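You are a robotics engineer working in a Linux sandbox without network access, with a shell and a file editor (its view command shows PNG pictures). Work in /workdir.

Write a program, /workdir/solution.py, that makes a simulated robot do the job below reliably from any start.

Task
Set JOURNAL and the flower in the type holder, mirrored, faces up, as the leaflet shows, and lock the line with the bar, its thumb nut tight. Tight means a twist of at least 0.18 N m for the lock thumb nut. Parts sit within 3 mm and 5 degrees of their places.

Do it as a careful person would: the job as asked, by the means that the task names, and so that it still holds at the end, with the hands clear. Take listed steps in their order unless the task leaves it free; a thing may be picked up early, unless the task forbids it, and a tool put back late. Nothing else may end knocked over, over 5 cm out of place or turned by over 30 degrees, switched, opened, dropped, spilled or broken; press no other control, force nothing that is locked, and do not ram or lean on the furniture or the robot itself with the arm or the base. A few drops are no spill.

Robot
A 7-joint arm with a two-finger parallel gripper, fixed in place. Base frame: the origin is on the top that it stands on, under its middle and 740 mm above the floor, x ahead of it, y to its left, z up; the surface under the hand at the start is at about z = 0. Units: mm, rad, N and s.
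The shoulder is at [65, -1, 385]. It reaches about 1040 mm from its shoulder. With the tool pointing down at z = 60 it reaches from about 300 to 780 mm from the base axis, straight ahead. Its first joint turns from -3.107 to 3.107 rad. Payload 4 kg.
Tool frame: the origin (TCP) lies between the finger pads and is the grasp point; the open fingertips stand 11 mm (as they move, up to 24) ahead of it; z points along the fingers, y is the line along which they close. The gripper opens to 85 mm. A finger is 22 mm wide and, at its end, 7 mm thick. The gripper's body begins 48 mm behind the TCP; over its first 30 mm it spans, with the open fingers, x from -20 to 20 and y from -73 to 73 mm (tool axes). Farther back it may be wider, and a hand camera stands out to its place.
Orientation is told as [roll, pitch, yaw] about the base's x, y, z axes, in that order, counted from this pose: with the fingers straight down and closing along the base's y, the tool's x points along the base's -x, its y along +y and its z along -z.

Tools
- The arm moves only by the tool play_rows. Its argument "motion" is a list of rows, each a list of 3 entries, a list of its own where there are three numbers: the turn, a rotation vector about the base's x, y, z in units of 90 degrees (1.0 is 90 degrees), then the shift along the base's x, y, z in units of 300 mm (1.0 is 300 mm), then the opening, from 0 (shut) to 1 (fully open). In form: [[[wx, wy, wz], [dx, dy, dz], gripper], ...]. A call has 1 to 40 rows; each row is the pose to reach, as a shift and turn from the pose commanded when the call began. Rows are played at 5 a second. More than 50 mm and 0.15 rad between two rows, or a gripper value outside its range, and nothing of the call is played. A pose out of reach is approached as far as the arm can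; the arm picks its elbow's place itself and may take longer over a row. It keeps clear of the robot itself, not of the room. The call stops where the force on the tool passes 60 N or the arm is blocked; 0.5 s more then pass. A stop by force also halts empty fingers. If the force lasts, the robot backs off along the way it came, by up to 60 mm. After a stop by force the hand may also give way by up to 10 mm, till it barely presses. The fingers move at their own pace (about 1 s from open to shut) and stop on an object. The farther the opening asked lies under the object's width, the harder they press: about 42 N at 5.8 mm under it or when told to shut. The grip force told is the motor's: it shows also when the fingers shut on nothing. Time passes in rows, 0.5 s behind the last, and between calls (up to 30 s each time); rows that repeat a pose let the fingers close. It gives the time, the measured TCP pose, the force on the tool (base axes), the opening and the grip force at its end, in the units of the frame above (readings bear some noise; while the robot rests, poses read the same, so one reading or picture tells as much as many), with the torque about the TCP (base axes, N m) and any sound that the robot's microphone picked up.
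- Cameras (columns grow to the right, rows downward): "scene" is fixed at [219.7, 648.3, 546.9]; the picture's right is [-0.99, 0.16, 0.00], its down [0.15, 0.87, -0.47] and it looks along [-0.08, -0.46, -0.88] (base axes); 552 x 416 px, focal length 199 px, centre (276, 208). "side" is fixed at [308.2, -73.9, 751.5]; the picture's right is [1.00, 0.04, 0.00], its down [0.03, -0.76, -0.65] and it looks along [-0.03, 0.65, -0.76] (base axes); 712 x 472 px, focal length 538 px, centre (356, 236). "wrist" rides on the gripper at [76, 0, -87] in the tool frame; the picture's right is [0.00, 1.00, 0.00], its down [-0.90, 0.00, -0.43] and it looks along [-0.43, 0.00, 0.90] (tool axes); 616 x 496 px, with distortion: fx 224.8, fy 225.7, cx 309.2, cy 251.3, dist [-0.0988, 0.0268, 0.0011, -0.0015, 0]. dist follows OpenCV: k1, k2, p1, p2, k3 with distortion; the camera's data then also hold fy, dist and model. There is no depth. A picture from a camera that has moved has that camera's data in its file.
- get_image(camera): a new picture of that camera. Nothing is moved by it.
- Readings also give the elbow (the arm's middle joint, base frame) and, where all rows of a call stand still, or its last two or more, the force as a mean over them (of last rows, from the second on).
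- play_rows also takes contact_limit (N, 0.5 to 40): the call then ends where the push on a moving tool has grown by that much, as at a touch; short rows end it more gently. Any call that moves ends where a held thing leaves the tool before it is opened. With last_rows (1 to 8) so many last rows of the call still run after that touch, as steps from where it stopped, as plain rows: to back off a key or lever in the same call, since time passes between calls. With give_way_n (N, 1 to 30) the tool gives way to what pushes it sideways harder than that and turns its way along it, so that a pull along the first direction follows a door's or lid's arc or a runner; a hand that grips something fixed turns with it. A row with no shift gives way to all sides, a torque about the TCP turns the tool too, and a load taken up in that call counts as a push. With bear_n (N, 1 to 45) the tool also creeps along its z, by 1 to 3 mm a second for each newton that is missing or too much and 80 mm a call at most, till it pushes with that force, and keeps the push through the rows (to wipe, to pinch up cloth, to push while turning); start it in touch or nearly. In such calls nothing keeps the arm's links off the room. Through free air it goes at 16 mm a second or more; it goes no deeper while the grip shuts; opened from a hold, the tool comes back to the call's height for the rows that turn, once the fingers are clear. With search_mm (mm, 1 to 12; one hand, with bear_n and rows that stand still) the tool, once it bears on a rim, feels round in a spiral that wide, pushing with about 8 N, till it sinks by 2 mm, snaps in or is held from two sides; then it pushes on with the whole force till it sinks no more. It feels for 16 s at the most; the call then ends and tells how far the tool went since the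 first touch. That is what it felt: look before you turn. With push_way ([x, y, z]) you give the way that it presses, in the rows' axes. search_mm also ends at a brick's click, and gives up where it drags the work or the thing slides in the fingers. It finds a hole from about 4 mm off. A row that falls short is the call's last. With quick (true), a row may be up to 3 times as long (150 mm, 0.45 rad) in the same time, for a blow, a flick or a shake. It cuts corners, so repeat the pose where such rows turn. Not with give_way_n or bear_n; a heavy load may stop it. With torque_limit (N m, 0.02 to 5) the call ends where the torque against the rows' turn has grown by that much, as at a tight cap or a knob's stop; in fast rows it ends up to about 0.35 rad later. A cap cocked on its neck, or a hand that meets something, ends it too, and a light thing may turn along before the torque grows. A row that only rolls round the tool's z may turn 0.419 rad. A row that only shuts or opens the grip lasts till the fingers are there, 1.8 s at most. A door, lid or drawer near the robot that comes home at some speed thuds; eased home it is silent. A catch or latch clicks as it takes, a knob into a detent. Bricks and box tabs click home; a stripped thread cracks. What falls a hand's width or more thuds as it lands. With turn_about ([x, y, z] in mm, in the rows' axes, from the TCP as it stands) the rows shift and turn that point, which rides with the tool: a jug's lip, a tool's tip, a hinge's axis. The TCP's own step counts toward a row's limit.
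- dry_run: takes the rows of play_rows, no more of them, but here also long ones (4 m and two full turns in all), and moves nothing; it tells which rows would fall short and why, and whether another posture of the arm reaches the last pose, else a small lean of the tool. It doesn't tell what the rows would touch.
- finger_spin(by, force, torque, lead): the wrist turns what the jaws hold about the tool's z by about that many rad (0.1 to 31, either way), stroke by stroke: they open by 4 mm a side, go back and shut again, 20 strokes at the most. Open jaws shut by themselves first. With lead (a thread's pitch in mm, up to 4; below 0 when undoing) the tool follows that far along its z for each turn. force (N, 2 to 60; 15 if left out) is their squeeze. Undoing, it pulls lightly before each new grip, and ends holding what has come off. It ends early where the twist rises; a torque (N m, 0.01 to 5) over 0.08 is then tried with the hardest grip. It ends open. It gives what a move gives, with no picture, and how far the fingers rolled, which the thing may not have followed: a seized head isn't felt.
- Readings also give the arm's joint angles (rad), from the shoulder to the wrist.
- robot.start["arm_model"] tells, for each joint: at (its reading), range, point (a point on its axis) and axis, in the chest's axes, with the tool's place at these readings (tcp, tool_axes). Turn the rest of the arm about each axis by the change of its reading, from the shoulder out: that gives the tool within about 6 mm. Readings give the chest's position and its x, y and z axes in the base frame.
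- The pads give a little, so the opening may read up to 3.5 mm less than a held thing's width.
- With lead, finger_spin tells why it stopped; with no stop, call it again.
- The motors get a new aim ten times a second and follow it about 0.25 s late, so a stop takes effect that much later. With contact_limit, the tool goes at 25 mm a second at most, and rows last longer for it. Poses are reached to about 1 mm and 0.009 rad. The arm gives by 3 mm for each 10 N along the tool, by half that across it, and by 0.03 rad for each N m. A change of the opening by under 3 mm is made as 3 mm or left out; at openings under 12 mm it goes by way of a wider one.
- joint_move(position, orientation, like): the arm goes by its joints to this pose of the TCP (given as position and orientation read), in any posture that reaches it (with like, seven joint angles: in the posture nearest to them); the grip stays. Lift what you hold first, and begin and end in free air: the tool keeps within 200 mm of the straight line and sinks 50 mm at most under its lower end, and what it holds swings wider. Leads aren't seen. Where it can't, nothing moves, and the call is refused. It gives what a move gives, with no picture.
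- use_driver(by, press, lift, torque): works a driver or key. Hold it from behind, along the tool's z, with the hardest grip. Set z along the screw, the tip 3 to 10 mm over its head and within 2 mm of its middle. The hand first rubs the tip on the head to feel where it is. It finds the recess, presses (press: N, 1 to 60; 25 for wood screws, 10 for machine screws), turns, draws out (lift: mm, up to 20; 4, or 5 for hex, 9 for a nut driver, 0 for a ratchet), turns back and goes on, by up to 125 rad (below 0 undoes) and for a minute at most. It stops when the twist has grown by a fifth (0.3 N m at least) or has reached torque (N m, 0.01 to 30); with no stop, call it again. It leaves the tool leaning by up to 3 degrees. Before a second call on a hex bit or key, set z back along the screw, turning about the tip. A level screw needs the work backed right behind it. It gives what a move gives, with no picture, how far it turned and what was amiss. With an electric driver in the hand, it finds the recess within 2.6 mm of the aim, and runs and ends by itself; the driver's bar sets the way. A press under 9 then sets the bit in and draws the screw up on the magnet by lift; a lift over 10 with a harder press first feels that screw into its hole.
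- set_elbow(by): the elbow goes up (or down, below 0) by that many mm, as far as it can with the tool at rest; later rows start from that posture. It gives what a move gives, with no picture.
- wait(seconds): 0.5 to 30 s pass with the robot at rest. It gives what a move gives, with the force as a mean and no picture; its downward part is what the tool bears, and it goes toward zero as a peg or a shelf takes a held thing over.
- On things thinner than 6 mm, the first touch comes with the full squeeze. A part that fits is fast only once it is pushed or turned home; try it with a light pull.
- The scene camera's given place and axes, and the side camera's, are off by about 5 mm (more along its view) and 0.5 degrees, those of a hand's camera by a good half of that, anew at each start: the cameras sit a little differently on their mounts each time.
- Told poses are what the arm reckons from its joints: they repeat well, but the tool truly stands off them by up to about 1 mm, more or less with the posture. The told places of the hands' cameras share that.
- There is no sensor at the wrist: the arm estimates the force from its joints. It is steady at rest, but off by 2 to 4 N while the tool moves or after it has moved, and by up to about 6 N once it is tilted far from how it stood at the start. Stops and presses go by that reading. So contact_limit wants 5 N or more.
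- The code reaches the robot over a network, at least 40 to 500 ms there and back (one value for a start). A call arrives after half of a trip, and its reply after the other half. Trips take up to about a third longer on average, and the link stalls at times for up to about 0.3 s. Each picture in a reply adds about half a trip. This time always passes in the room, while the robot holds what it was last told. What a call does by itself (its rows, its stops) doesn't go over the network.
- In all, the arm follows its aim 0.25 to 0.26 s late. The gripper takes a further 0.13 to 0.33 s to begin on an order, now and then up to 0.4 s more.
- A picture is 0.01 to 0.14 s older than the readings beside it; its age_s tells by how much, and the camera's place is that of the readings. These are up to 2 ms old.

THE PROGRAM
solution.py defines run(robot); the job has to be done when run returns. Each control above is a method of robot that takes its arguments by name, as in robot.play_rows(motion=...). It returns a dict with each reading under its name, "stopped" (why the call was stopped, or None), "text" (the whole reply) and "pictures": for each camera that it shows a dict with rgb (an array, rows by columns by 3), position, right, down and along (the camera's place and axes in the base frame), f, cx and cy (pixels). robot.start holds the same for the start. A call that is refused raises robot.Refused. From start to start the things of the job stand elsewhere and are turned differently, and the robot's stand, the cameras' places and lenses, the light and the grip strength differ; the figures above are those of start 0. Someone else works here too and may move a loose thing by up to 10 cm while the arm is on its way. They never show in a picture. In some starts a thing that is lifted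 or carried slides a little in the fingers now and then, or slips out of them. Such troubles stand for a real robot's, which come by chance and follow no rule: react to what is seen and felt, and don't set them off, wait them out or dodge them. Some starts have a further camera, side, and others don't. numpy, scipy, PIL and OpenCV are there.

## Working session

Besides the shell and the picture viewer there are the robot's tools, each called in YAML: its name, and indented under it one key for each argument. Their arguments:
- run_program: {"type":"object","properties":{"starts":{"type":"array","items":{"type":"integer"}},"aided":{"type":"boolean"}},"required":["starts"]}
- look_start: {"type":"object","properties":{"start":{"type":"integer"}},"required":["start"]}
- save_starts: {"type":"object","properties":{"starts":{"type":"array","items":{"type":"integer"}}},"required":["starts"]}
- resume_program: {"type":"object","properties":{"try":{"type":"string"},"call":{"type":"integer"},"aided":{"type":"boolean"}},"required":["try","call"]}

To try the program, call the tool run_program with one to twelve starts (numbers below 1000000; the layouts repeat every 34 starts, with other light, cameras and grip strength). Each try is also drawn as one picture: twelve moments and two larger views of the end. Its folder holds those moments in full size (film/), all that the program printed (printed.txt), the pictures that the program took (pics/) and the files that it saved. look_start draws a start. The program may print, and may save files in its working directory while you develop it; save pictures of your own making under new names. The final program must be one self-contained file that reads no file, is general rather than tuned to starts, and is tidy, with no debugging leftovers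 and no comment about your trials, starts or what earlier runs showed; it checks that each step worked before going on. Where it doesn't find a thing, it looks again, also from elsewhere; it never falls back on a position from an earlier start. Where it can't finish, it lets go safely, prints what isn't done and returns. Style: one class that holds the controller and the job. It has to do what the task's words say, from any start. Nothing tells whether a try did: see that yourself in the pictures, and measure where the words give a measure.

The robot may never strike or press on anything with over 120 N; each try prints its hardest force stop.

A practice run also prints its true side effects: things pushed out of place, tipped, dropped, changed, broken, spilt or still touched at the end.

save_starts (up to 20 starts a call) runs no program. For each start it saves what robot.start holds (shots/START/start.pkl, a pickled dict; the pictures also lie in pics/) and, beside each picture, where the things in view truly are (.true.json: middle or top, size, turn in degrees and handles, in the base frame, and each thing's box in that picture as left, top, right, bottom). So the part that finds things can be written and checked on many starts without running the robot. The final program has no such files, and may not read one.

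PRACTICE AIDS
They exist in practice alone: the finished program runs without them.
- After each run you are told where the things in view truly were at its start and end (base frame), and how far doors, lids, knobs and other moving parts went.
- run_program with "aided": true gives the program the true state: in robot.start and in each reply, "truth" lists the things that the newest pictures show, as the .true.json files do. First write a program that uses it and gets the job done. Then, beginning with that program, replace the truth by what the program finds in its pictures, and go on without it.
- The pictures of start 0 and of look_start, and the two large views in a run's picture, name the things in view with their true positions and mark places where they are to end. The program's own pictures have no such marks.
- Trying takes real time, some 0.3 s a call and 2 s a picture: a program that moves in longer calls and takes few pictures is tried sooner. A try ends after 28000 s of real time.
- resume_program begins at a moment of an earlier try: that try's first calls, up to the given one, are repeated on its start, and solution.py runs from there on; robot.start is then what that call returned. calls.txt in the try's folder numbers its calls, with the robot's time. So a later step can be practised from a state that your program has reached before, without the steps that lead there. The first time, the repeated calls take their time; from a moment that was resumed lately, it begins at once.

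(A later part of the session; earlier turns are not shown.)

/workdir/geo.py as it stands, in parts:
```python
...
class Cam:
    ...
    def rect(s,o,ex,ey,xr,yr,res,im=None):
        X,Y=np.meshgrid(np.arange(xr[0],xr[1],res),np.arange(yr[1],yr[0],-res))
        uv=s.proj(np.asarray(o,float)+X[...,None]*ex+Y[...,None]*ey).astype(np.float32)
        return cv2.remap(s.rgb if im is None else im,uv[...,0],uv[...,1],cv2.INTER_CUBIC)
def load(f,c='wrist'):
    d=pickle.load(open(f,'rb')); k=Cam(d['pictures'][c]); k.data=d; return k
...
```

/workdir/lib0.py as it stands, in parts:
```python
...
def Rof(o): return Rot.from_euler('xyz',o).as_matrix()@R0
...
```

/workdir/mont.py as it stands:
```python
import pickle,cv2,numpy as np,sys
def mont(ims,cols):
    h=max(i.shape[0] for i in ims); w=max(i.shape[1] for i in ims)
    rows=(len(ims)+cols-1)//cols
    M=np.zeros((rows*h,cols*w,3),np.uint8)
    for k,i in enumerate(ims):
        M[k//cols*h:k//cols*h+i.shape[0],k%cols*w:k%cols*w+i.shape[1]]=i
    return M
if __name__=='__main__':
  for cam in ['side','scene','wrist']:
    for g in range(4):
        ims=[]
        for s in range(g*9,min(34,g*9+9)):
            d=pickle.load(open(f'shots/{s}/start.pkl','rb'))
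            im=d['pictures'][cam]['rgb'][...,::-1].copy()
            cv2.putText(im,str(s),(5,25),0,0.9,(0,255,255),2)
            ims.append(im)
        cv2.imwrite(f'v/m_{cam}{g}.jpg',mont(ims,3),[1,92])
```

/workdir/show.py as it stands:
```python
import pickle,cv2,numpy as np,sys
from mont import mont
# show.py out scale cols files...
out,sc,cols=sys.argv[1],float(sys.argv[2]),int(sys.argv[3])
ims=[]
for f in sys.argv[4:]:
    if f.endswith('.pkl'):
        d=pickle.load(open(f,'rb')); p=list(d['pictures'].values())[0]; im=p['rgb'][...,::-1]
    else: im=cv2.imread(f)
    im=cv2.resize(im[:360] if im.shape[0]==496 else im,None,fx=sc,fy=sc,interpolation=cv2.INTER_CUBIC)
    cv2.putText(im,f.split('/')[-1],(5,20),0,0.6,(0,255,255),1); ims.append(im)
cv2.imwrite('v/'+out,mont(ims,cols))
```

run_program:
  starts: [1]
  aided: true

```text
start 1: the program ran to its end; ended at 120 s after 88 calls; force stops 0; side effects: none; picture: runs/004_start1/film.png
truly, at the start (base frame, mm): letter j type middle [802.0, 202.0, 17.0], turned -30.0 degrees; letter o type middle [738.0, 184.0, 17.0], turned -30.0 degrees; letter u type middle [674.0, 166.0, 17.0], turned -30.0 degrees; letter r type middle [778.0, 160.0, 17.0], turned -30.0 degrees; letter n type middle [699.0, 207.0, 17.0], turned -30.0 degrees; letter a type middle [683.0, 272.0, 17.0], turned -30.0 degrees; letter l type middle [659.0, 230.0, 17.0], turned -30.0 degrees; flower type middle [714.0, 142.0, 17.0], turned -30.0 degrees; lock bar middle [263.0, 191.0, 5.0], turned 122.0 degrees; lock thumb nut middle [292.0, 285.0, 6.0], turned -11.0 degrees; letter t type middle [635.0, 189.0, 17.0], turned -30.0 degrees; letter d type middle [723.0, 248.0, 17.0], turned -30.0 degrees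; type case middle [718.0, 195.0, 6.0], turned -30.0 degrees; leaflet middle [459.0, 457.0, 133.0], turned -7.0 degrees; letter e type middle [763.0, 225.0, 17.0], turned -30.0 degrees
truly, at the end (base frame, mm): letter j type middle [802.0, 202.0, 17.0], turned -30.0 degrees; letter o type middle [738.0, 184.0, 17.0], turned -30.0 degrees; letter u type middle [674.0, 166.0, 17.0], turned -30.0 degrees; letter r type middle [778.0, 160.0, 17.0], turned -30.0 degrees; letter n type middle [699.0, 207.0, 17.0], turned -30.0 degrees; letter a type middle [683.0, 272.0, 17.0], turned -30.0 degrees; letter l type middle [659.0, 230.0, 17.0], turned -30.0 degrees; flower type middle [714.0, 142.0, 17.0], turned -30.0 degrees; lock bar middle [263.0, 191.0, 5.0], turned 122.0 degrees; lock thumb nut middle [292.0, 285.0, 6.0], turned -11.0 degrees; letter t type middle [635.0, 189.0, 17.0], turned -30.0 degrees; type case middle [718.0, 195.0, 6.0], turned -30.0 degrees; letter d type middle [723.0, 248.0, 17.0], turned -30.0 degrees; letter e type middle [763.0, 225.0, 17.0], turned -30.0 degrees; leaflet middle [459.0, 457.0, 133.0], turned -7.0 degrees
-0.     0.005  0.002] [0.18, 0.888, 0.0, 1.461, -0.002, 0.799, -0.176] [-0.6, 0.0, -0.8] 34.4 0.1
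go [600. 100. 120.] err [-0.4  0.6 -0.1] [ 0.     0.002 -0.005] [0.183, 0.887, 0.003, 1.466, -0.003, 0.791, -0.185] [-0.1, -0.2, -0.9] 25.2 0.1
go [600. 100. 120.] err [ 0.  -0.5 -0.1] [ 0.     0.002 -0.005] [0.182, 0.887, 0.003, 1.464, -0.003, 0.791, -0.183] [0.0, -0.7, -0.9] 17.2 0.0
go [600. 100. 120.] err [ 0.   0.4 -0.1] [-0.     0.002  0.004] [0.182, 0.887, 0.002, 1.464, 0.0, 0.792, -0.178] [0.2, -0.7, -1.0] 0.0 22.5
go [600.2 100.  120. ] err [ 0.  -0.4 -0.3] [ 0.    -0.007  0.004] [0.182, 0.883, 0.002, 1.477, 0.0, 0.775, -0.178] [0.4, -0.8, -0.6] 0.0 22.2
go [600.4 100.  120. ] err [ 0.3  0.2 -0.1] [ 0.     0.002 -0.006] [0.183, 0.888, 0.003, 1.461, -0.003, 0.794, -0.183] [0.2, -0.9, -1.1] 0.0 22.1
go [600.6 100.  120. ] err [0.3 0.2 0.1] [-0.     0.001  0.004] [0.182, 0.888, 0.002, 1.461, 0.0, 0.794, -0.176] [0.6, -0.9, -1.1] 0.0 22.3
go [600.3 100.  120. ] err [0.5 0.2 0. ] [-0.     0.001  0.004] [0.182, 0.888, 0.002, 1.463, 0.0, 0.792, -0.176] [1.5, -0.7, -1.0] 0.0 22.0
go [600. 100. 120.] err [-0.4  0.3  0. ] [ 0.     0.002 -0.006] [0.183, 0.887, 0.003, 1.466, -0.003, 0.791, -0.183] [0.7, -1.0, -0.7] 0.0 21.9
go [600.  100.3 120. ] err [-0.2 -0.6  0.7] [ 0.    -0.005  0.002] [0.182, 0.881, 0.002, 1.473, 0.0, 0.782, -0.18] [0.8, -0.5, -1.2] 0.0 22.3
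go [600.  100.6 120. ] err [-0.2  0.3 -0.6] [-0.     0.003  0.002] [0.183, 0.888, 0.002, 1.461, -0.002, 0.794, -0.18] [0.4, -0.9, -0.4] 0.0 22.3
go [600. 100. 120.] err [ 0.  -0.5  0.2] [-0.     0.003  0.002] [0.18, 0.887, 0.002, 1.463, -0.002, 0.796, -0.178] [0.2, -0.7, -0.9] 0.0 22.0
go [600.  100.  119.5] err [0.  0.6 0.4] [ 0.    -0.006  0.002] [0.185, 0.883, 0.003, 1.473, 0.0, 0.78, -0.182] [0.5, -0.1, -0.7] 0.0 22.5
go [600. 100. 119.] err [-0.1 -0.2 -0.1] [ 0.     0.003 -0.007] [0.182, 0.89, 0.003, 1.463, -0.003, 0.792, -0.185] [0.7, 0.9, -1.4] 0.0 22.6
go [600. 100. 120.] err [-0.1 -0.5 -0.2] [-0.     0.003  0.002] [0.18, 0.888, 0.002, 1.463, -0.002, 0.794, -0.178] [0.7, 0.1, -1.5] 0.0 22.3
go [600. 100. 120.] err [0.  0.6 0.3] [ 0.    -0.005  0.002] [0.183, 0.883, 0.003, 1.473, 0.0, 0.78, -0.18] [0.2, 0.9, -1.8] 0.0 22.0
go [600. 100. 100.] err [ 0.  -0.6 -0.6] [-0.     0.002  0.002] [0.18, 0.922, 0.002, 1.47, -0.002, 0.75, -0.176] [-0.9, -1.4, -0.6] 0.0 22.0
go [600. 100. 120.] err [0.1 0.4 0.6] [0.    0.    0.002] [0.182, 0.885, 0.002, 1.464, -0.002, 0.792, -0.178] [-0.5, -0.8, -1.0] 0.0 22.3
```

```bash
cd /workdir; R=runs/004_start1; cut -c1-200 $R/printed.txt | head -62; python3 show.py a.jpg 1.6 2 $R/{top,h2,c1,c4,b1,g20}.pkl;python3 -c "
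from geo import *
from lib0 import *
for n in ['top','h0','h1','h2','h3','h8','h10','h12','c1','g20']:
    k=load(f'$R/{n}.pkl'); d=k.data['arm']; R=Rof(d['orientation'])
    print(n,np.round(R.T@(k.c-d['position']),1),np.round(Rot.from_matrix(R.T@k.R).as_euler('ZXY',degrees=True),2),k.data['text'],k.data['pictures']['wrist']['age_s'])
"
```

```text
go [470. 150. 300.] err [0.3 0.  0.2] [-0.004 -0.002  0.003] [0.145, 0.429, -0.29, 1.693, 0.141, 1.04, 1.161] [0.8, 0.4, -0.6] 85.3 0.1
go [470. 150. 300.] err [-0.1  0.1 -0.3] [ 0.004 -0.002 -0.003] [0.398, 0.405, 0.072, 1.707, -0.037, 1.028, -0.274] [-0.9, -0.4, -1.0] 85.3 0.1
time_s: 7.7
position: [470.0, 150.1, 299.7]
orientation: [-0.004, 0.002, -3.103]
wrist_force: [-0.8, -0.7, -1.0]
torque: [0.08, -0.11, -0.04]
opening: 85.3
gripper_force: 0.1
joint angles: [0.398, 0.405, 0.072, 1.707, -0.037, 1.028, -0.274]
elbow: [216.0, 59.2, 771.1]
out of reach, approached as far as the arm can: row 1
chest position: [0.1, -0.1, 384.8]
chest axes: [[1.0, 0.0, 0.0], [0.0, 1.0, 0.0], [0.0, 0.0, 1.0]]
go [450. 150. 400.] err [-0.7 -0.3  0.1] [-0.003 -0.002 -0.001] [0.419, 0.271, 0.068, 1.559, -0.016, 1.311, -0.309] [0.6, -1.8, 0.0] 85.3 0.0
go [470. 225. 200.] err [-0.2  0.3 -0.4] [-0.002  0.005 -0.   ] [0.546, 0.616, 0.07, 1.724, -0.058, 0.806, -0.449] [0.1, -0.3, -0.6] 85.3 0.1
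go [400. 225. 130.] err [ 0.3 -0.3  0.3] [-0.002 -0.004  0.001] [0.627, 0.661, 0.061, 1.988, -0.072, 0.494, -0.515] [-0.8, 0.0, -0.3] 85.3 0.0
go [400. 225.  90.] err [-0.2  0.5 -0.2] [ 0.007 -0.001 -0.   ] [0.606, 0.756, 0.038, 2.005, -0.086, 0.377, -0.497] [0.4, -0.3, 0.0] 85.3 0.1
go [450. 225.  90.] err [ 0.8 -0.4  0.2] [-0.002 -0.     0.002] [0.552, 0.803, 0.047, 1.85, -0.068, 0.49, -0.457] [0.8, -1.5, 0.0] 85.3 0.1
go [500. 225.  90.] err [-0.4  0.1 -0.3] [-0.002 -0.     0.002] [0.499, 0.857, 0.045, 1.691, -0.059, 0.595, -0.419] [0.9, -1.6, -0.7] 85.3 0.0
go [350. 225.  90.] err [-0.6 -0.1  0.4] [-0.002 -0.002  0.002] [0.693, 0.717, 0.049, 2.136, -0.106, 0.288, -0.555] [0.0, -1.3, 0.2] 85.3 0.1
go [400. 195.  90.] err [ 0.7 -0.3 -0.3] [ 0.     0.004 -0.007] [0.538, 0.744, 0.033, 2.047, -0.072, 0.354, -0.454] [0.2, -1.2, -1.1] 85.3 0.0
go [400. 250.  90.] err [0.2 0.6 0.2] [-0.     0.002  0.002] [0.668, 0.771, 0.056, 1.946, -0.094, 0.428, -0.543] [-1.2, -0.8, -2.0] 85.3 0.1
go [470. 190. 100.] err [ 0.3 -0.4  0.3] [0.005 0.002 0.002] [0.183, 0.827, -0.37, 1.833, 0.501, 0.576, 0.702] [0.1, -1.1, -0.8] 85.3 0.1
go [420. 170. 100.] err [-0.5 -0.1  0.3] [0.    0.    0.001] [0.312, 0.735, -0.178, 2.025, 0.305, 0.407, 0.215] [-0.5, -2.2, -1.0] 85.3 0.0
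go [520. 170. 100.] err [ 0.5 -0.6 -0.8] [-0.001  0.002 -0.004] [0.023, 0.922, -0.536, 1.684, 0.661, 0.726, 1.241] [0.5, -0.1, -1.0] 85.3 0.1
go [470. 250. 110.] err [-0.4  0.6  0.2] [ 0.003 -0.    -0.003] [0.717, 0.806, 0.269, 1.749, -0.337, 0.63, -1.199] [1.2, -0.1, -2.1] 85.3 0.1
go [400. 240. 100.] err [-0.1  0.1  0. ] [0.    0.002 0.006] [0.892, 0.77, 0.407, 1.977, -0.595, 0.515, -1.693] [-1.2, -0.8, -0.4] 85.3 0.0
go [500. 240. 100.] err [ 0.3 -0.1  0.2] [0.    0.002 0.001] [0.775, 0.885, 0.454, 1.672, -0.545, 0.716, -1.688] [-0.2, -1.1, -1.6] 85.3 0.0
go [450. 225. 150.] err [-0.7  0.1 -0.5] [ 0.007 -0.002  0.003] [0.831, 0.613, 0.262, 2.108, 0.113, 0.188, -0.74] [-0.5, -1.0, -1.2] 85.3 0.0
go [400. 225. 150.] err [ 0.5 -0.1  1. ] [-0.005  0.002 -0.   ] [0.571, 0.62, -0.019, 1.969, 0.026, 0.559, -0.607] [1.0, -0.2, -1.6] 85.3 0.0
go [263. 191. 120.] err [-0.2 -0.4 -0.7] [ 0.002 -0.    -0.002] [0.749, 0.569, 0.0, 2.41, -0.009, 0.161, -0.742] [0.5, -1.5, -1.2] 85.3 0.1
go [263. 191.  80.] err [ 0.2  0.2 -0.3] [ 0.002  0.002 -0.001] [0.745, 0.712, -0.003, 2.416, -0.012, 0.014, -0.737] [0.2, -1.8, 0.4] 85.3 0.1
go [263. 191. 120.] err [-0.2  0.4  1. ] [-0.004 -0.002 -0.001] [0.764, 0.564, 0.012, 2.405, -0.017, 0.175, -0.738] [-0.9, -1.6, -1.7] 85.3 0.0
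go [263. 191.  90.] err [ 0.7  0.4 -0.7] [ 0.001  0.003 -0.001] [0.784, 0.675, 0.047, 2.416, -0.529, 0.061, -1.232] [0.3, -1.1, -1.0] 85.3 0.1
go [263. 191.  50.] err [-0.4 -0.5  0. ] [-0.001  0.002  0.002] [0.695, 0.822, -0.073, 2.412, -0.536, -0.103, -1.222] [0.5, -1.3, -1.1] 85.3 0.1
go [263. 191.  90.] err [0.1 0.  0.3] [ 0.001 -0.008 -0.   ] [0.791, 0.672, 0.047, 2.423, -0.552, 0.049, -1.213] [0.2, -1.9, -1.5] 85.3 0.1
go [340. 285.  90.] err [-0.1 -0.2  0.1] [-0.005 -0.     0.002] [0.812, 0.75, 0.026, 2.021, -0.042, 0.374, -0.752] [-0.5, -2.6, -1.2] 85.3 0.1
go [340. 285.  50.] err [-0.6  0.5 -0.3] [0.002 0.002 0.002] [0.801, 0.85, 0.014, 2.025, -0.049, 0.267, -0.744] [1.5, -2.0, 0.4] 85.3 0.1
go [340. 285.  90.] err [ 0.4 -0.8  0. ] [0.004 0.    0.002] [0.801, 0.749, 0.021, 2.028, -0.047, 0.363, -0.742] [0.6, -0.4, -1.2] 85.3 0.1
go [400. 225. 150.] err [0.3 0.6 0.4] [-0.004  0.    -0.006] [0.592, 0.618, 0.01, 1.97, -0.007, 0.553, -0.583] [-1.4, -1.5, -0.6] 85.3 0.1
go [660. 220. 150.] err [-0.4 -0.3 -0.6] [-0.006  0.004  0.002] [0.414, 1.028, 0.15, 1.019, -0.14, 1.108, -0.794] [-0.1, -1.0, -0.8] 85.3 0.1
go [660. 220.  90.] err [-0.4  0.6  0.1] [ 0.004 -0.007  0.003] [0.41, 1.103, 0.14, 1.061, -0.154, 0.979, -0.782] [-0.2, -0.8, -1.1] 85.3 0.1
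go [635. 189.  70.] err [ 0.3 -0.6  0.7] [ 0.004  0.003 -0.005] [0.375, 1.07, 0.129, 1.222, -0.155, 0.862, -0.738] [-0.4, 0.3, 0.1] 85.3 0.1
go [683. 255.  70.] err [ 0.2  0.4 -1.2] [-0.004  0.002  0.002] [0.442, 1.23, 0.152, 0.829, -0.157, 1.096, -0.838] [-0.4, -1.7, -0.1] 85.3 0.0
go [700. 207.  70.] err [ 0.1 -0.6  0.6] [ 0.002 -0.007  0.002] [0.363, 1.215, 0.145, 0.862, -0.154, 1.066, -0.761] [0.1, -1.1, -2.2] 85.3 0.1
go [700. 160.  70.] err [0.4 0.7 0.8] [0.001 0.002 0.001] [0.295, 1.189, 0.138, 0.923, -0.15, 1.038, -0.689] [-0.4, 0.8, -1.2] 85.3 0.0
go [600. 100. 120.] err [-1.  -0.6 -1. ] [ 0.     0.002 -0.004] [0.18, 0.887, 0.002, 1.47, -0.003, 0.787, -0.182] [0.4, -0.7, -0.5] 85.3 0.0
go [600. 100. 120.] err [0.5 0.4 0.2] [ 0.    -0.004  0.002] [0.183, 0.885, 0.002, 1.466, -0.002, 0.787, -0.18] [-0.1, -0.1, -1.2] 85.3 0.1
go [600. 100. 120.] err [0.5 0.4 0.2] [ 0.    -0.004  0.002] [0.183, 0.885, 0.002, 1.466, -0.002, 0.787, -0.18] [-0.1, 0.0, -1.2] 51.2 0.1
go [600. 100. 120.] err [-0.3 -0.7  0.1] [-0.     0.005  0.002] [0.18, 0.888, 0.0, 1.461, -0.002, 0.799, -0.176] [-0.6, 0.0, -0.8] 34.4 0.1
go [600. 100. 120.] err [-0.4  0.6 -0.1] [ 0.     0.002 -0.005] [0.183, 0.887, 0.003, 1.466, -0.003, 0.791, -0.185] [-0.1, -0.2, -0.9] 25.2 0.1
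go [600. 100. 120.] err [ 0.  -0.5 -0.1] [ 0.     0.002 -0.005] [0.182, 0.887, 0.003, 1.464, -0.003, 0.791, -0.183] [0.0, -0.7, -0.9] 17.2 0.0
go [600. 100. 120.] err [ 0.   0.4 -0.1] [-0.     0.002  0.004] [0.182, 0.887, 0.002, 1.464, 0.0, 0.792, -0.178] [0.2, -0.7, -1.0] 0.0 22.5
go [600.2 100.  120. ] err [ 0.  -0.4 -0.3] [ 0.    -0.007  0.004] [0.182, 0.883, 0.002, 1.477, 0.0, 0.775, -0.178] [0.4, -0.8, -0.6] 0.0 22.2
go [600.4 100.  120. ] err [ 0.3  0.2 -0.1] [ 0.     0.002 -0.006] [0.183, 0.888, 0.003, 1.461, -0.003, 0.794, -0.183] [0.2, -0.9, -1.1] 0.0 22.1
go [600.6 100.  120. ] err [0.3 0.2 0.1] [-0.     0.001  0.004] [0.182, 0.888, 0.002, 1.461, 0.0, 0.794, -0.176] [0.6, -0.9, -1.1] 0.0 22.3
go [600.3 100.  120. ] err [0.5 0.2 0. ] [-0.     0.001  0.004] [0.182, 0.888, 0.002, 1.463, 0.0, 0.792, -0.176] [1.5, -0.7, -1.0] 0.0 22.0
go [600. 100. 120.] err [-0.4  0.3  0. ] [ 0.     0.002 -0.006] [0.183, 0.887, 0.003, 1.466, -0.003, 0.791, -0.183] [0.7, -1.0, -0.7] 0.0 21.9
go [600.  100.3 120. ] err [-0.2 -0.6  0.7] [ 0.    -0.005  0.002] [0.182, 0.881, 0.002, 1.473, 0.0, 0.782, -0.18] [0.8, -0.5, -1.2] 0.0 22.3
go [600.  100.6 120. ] err [-0.2  0.3 -0.6] [-0.     0.003  0.002] [0.183, 0.888, 0.002, 1.461, -0.002, 0.794, -0.18] [0.4, -0.9, -0.4] 0.0 22.3
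go [600. 100. 120.] err [ 0.  -0.5  0.2] [-0.     0.003  0.002] [0.18, 0.887, 0.002, 1.463, -0.002, 0.796, -0.178] [0.2, -0.7, -0.9] 0.0 22.0
top [ 76.2  -0.3 -86.9] [ 90.15 -25.62   0.12] taken 0.034
h0 [ 76.   -0.3 -87.5] [ 9.000e+01 -2.552e+01  7.000e-02] taken 0.03
h1 [ 76.4  -0.3 -87.3] [ 9.011e+01 -2.564e+01  8.000e-02] taken 0.046
h2 [ 75.7  -0.3 -87.4] [ 9.001e+01 -2.545e+01  8.000e-02] taken 0.048
h3 [ 75.9  -0.2 -87. ] [ 9.008e+01 -2.552e+01  3.000e-02] taken 0.04
h8 [ 76.7  -0.6 -87.1] [ 90.06 -25.63  -0.1 ] taken 0.035
h10 [ 77.3  -0.2 -87.4] [ 9.000e+01 -2.558e+01 -7.000e-02] taken 0.038
h12 [ 75.8   0.4 -86.9] [ 8.990e+01 -2.533e+01  3.000e-02] taken 0.02
c1 [ 76.1  -0.  -87.4] [ 90.1  -25.56   0.16] taken 0.024
g20 [ 75.9  -0.1 -87.4] [ 90.12 -25.51   0.14] taken 0.027
```

View /workdir/v/a.jpg

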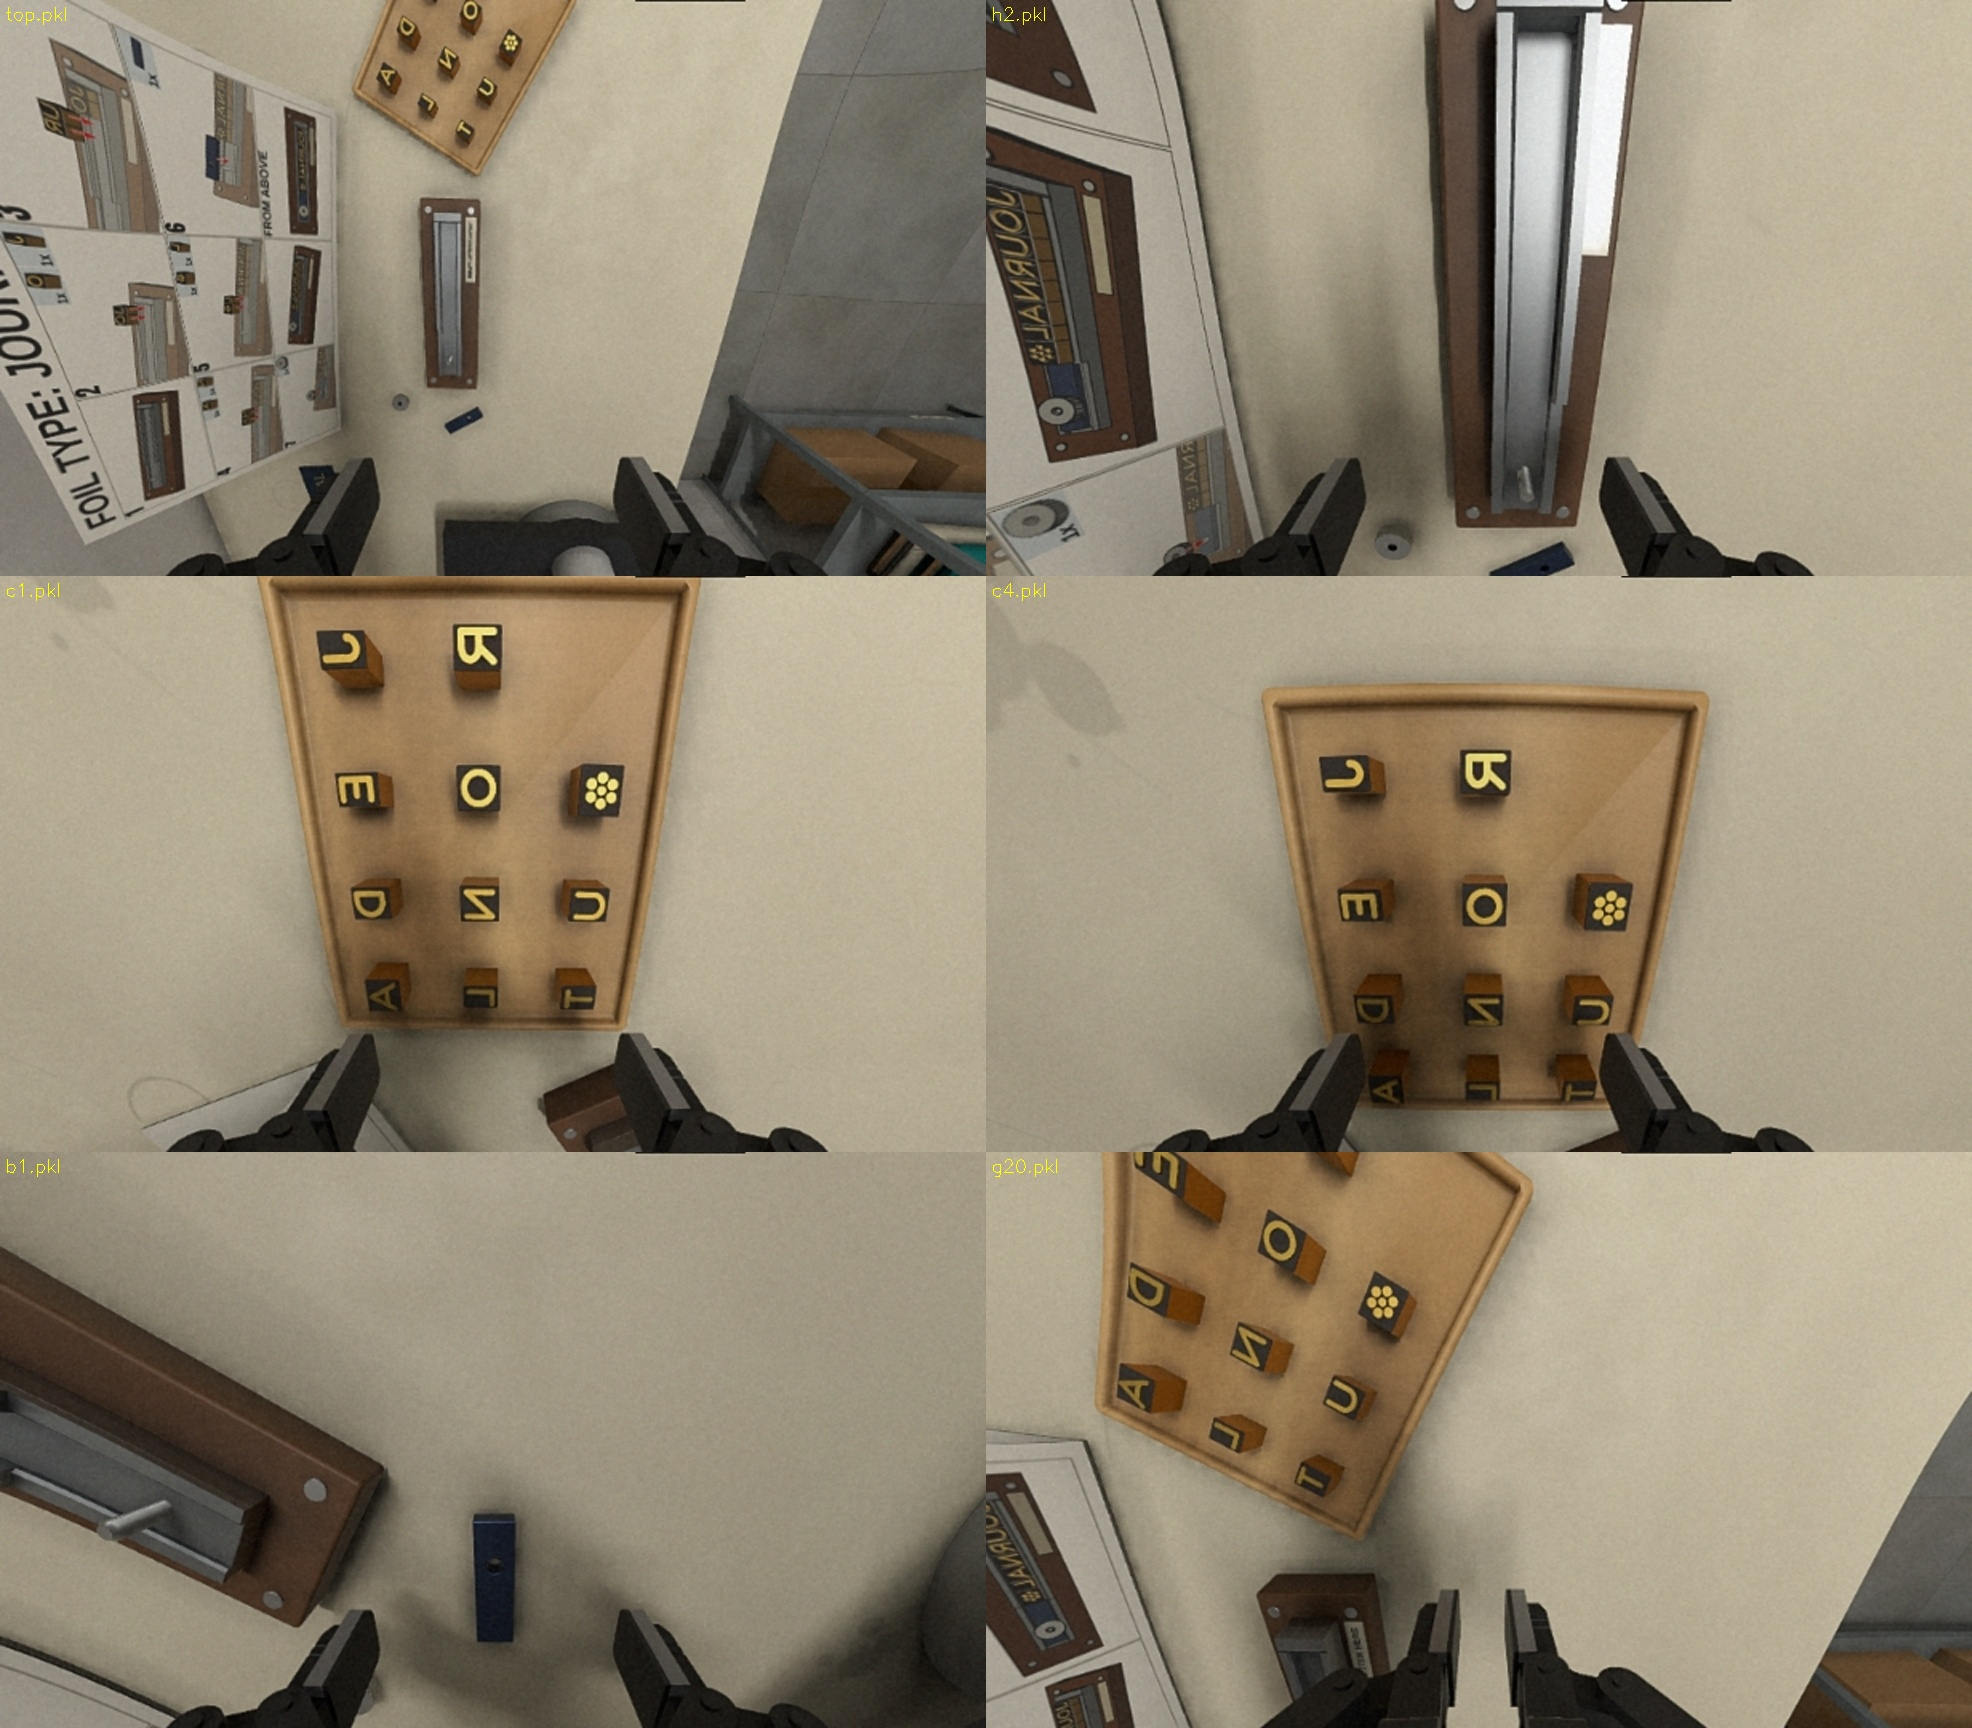

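```bash
cd /workdir; cat > t1.py <<'E'
from geo import *
from mont import mont
ims=[]
for n in ['h0','h1','h3','h8','h12','h13']:
    k=load(f'runs/004_start1/{n}.pkl')
    im=k.rect([470,215,22],np.array([1.,0,0]),np.array([0,1.,0]),(-160,160),(-70,70),1/3)[...,::-1].copy()
    for x in range(-160,160,20): cv2.line(im,((x+160)*3,0),((x+160)*3,8),(0,255,255)); cv2.putText(im,str(x+470),((x+160)*3-12,20),0,0.35,(0,255,255))
    for y in range(-60,70,20): cv2.line(im,(0,(70-y)*3),(8,(70-y)*3),(0,255,255)); cv2.putText(im,str(y+215),(10,(70-y)*3+4),0,0.35,(0,255,255))
    ims.append(im)
cv2.imwrite('v/a.jpg',mont(ims,2))
E
python3 t1.py
```

```text
(no output)
```

View /workdir/v/a.jpg

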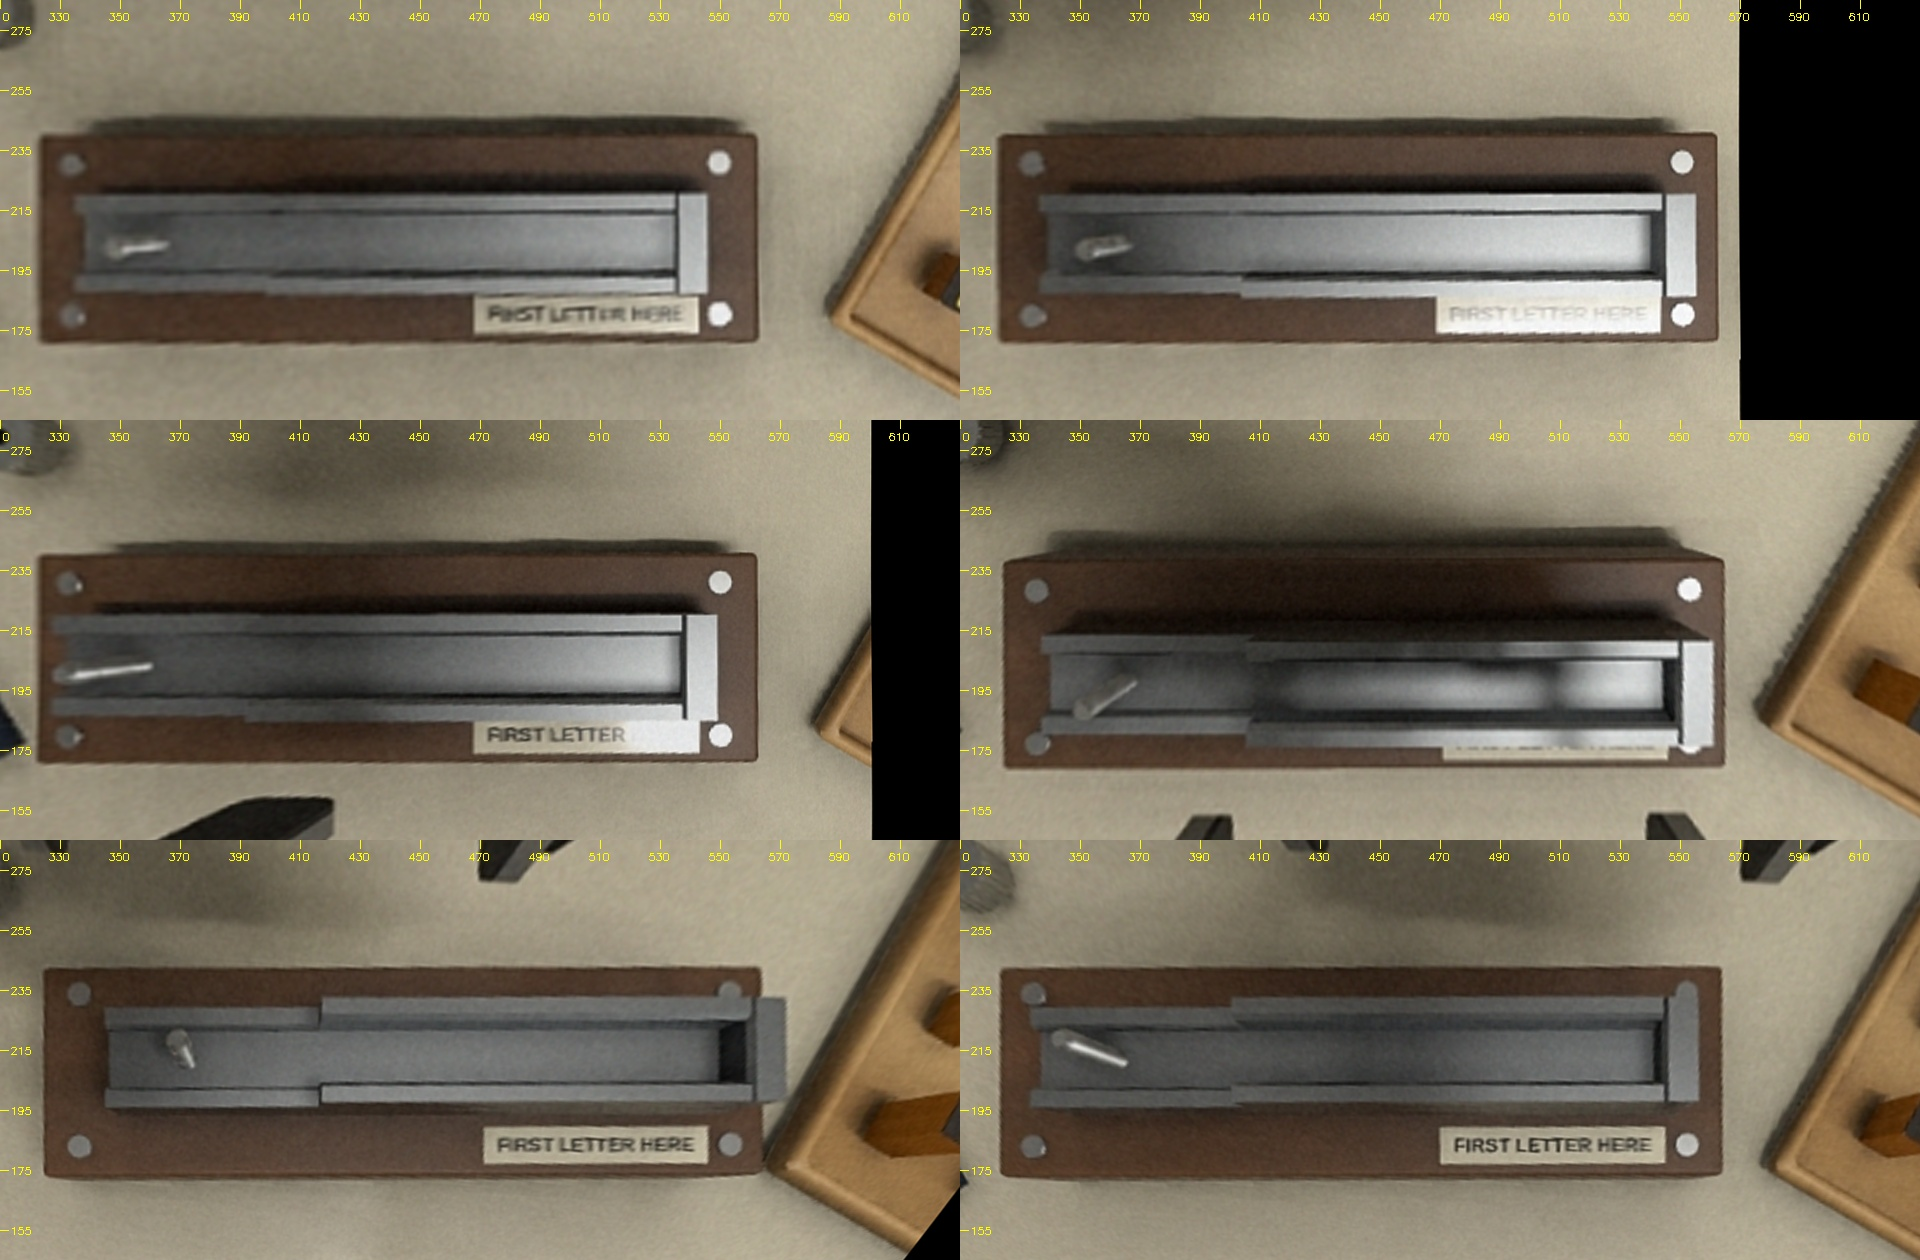

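```bash
cd /workdir; cat > crop.py <<'E'
import sys,cv2,numpy as np
from geo import *
from mont import mont
# crop.py out cols size file:u:v:half ...
out,cols,size=sys.argv[1],int(sys.argv[2]),int(sys.argv[3]); ims=[]
for a in sys.argv[4:]:
    f,u,v,h=a.split(':'); u,v,h=int(u),int(v),int(h)
    im=load(f).rgb[...,::-1] if f.endswith('pkl') else cv2.imread(f)
    c=cv2.getRectSubPix(np.ascontiguousarray(im),(2*h,2*h),(u-.5,v-.5)); c=cv2.resize(c,(size,size),interpolation=cv2.INTER_CUBIC)
    c=(255*(c/255.)**0.7).astype(np.uint8)
    cv2.putText(c,a.split('/')[-1],(5,15),0,0.5,(0,255,255)); ims.append(c)
cv2.imwrite('v/'+out,mont(ims,cols))
E
R=runs/004_start1; python3 crop.py a.jpg 3 600 $R/b1.pkl:80:230:80 $R/b1.pkl:308:265:50 $R/b2.pkl:308:190:90 runs/003_start1/leaf5.pkl:270:120:80 runs/003_start1/leaf4.pkl:200:150:50 $R/c4.pkl:350:200:65
```

```text
(no output)
```

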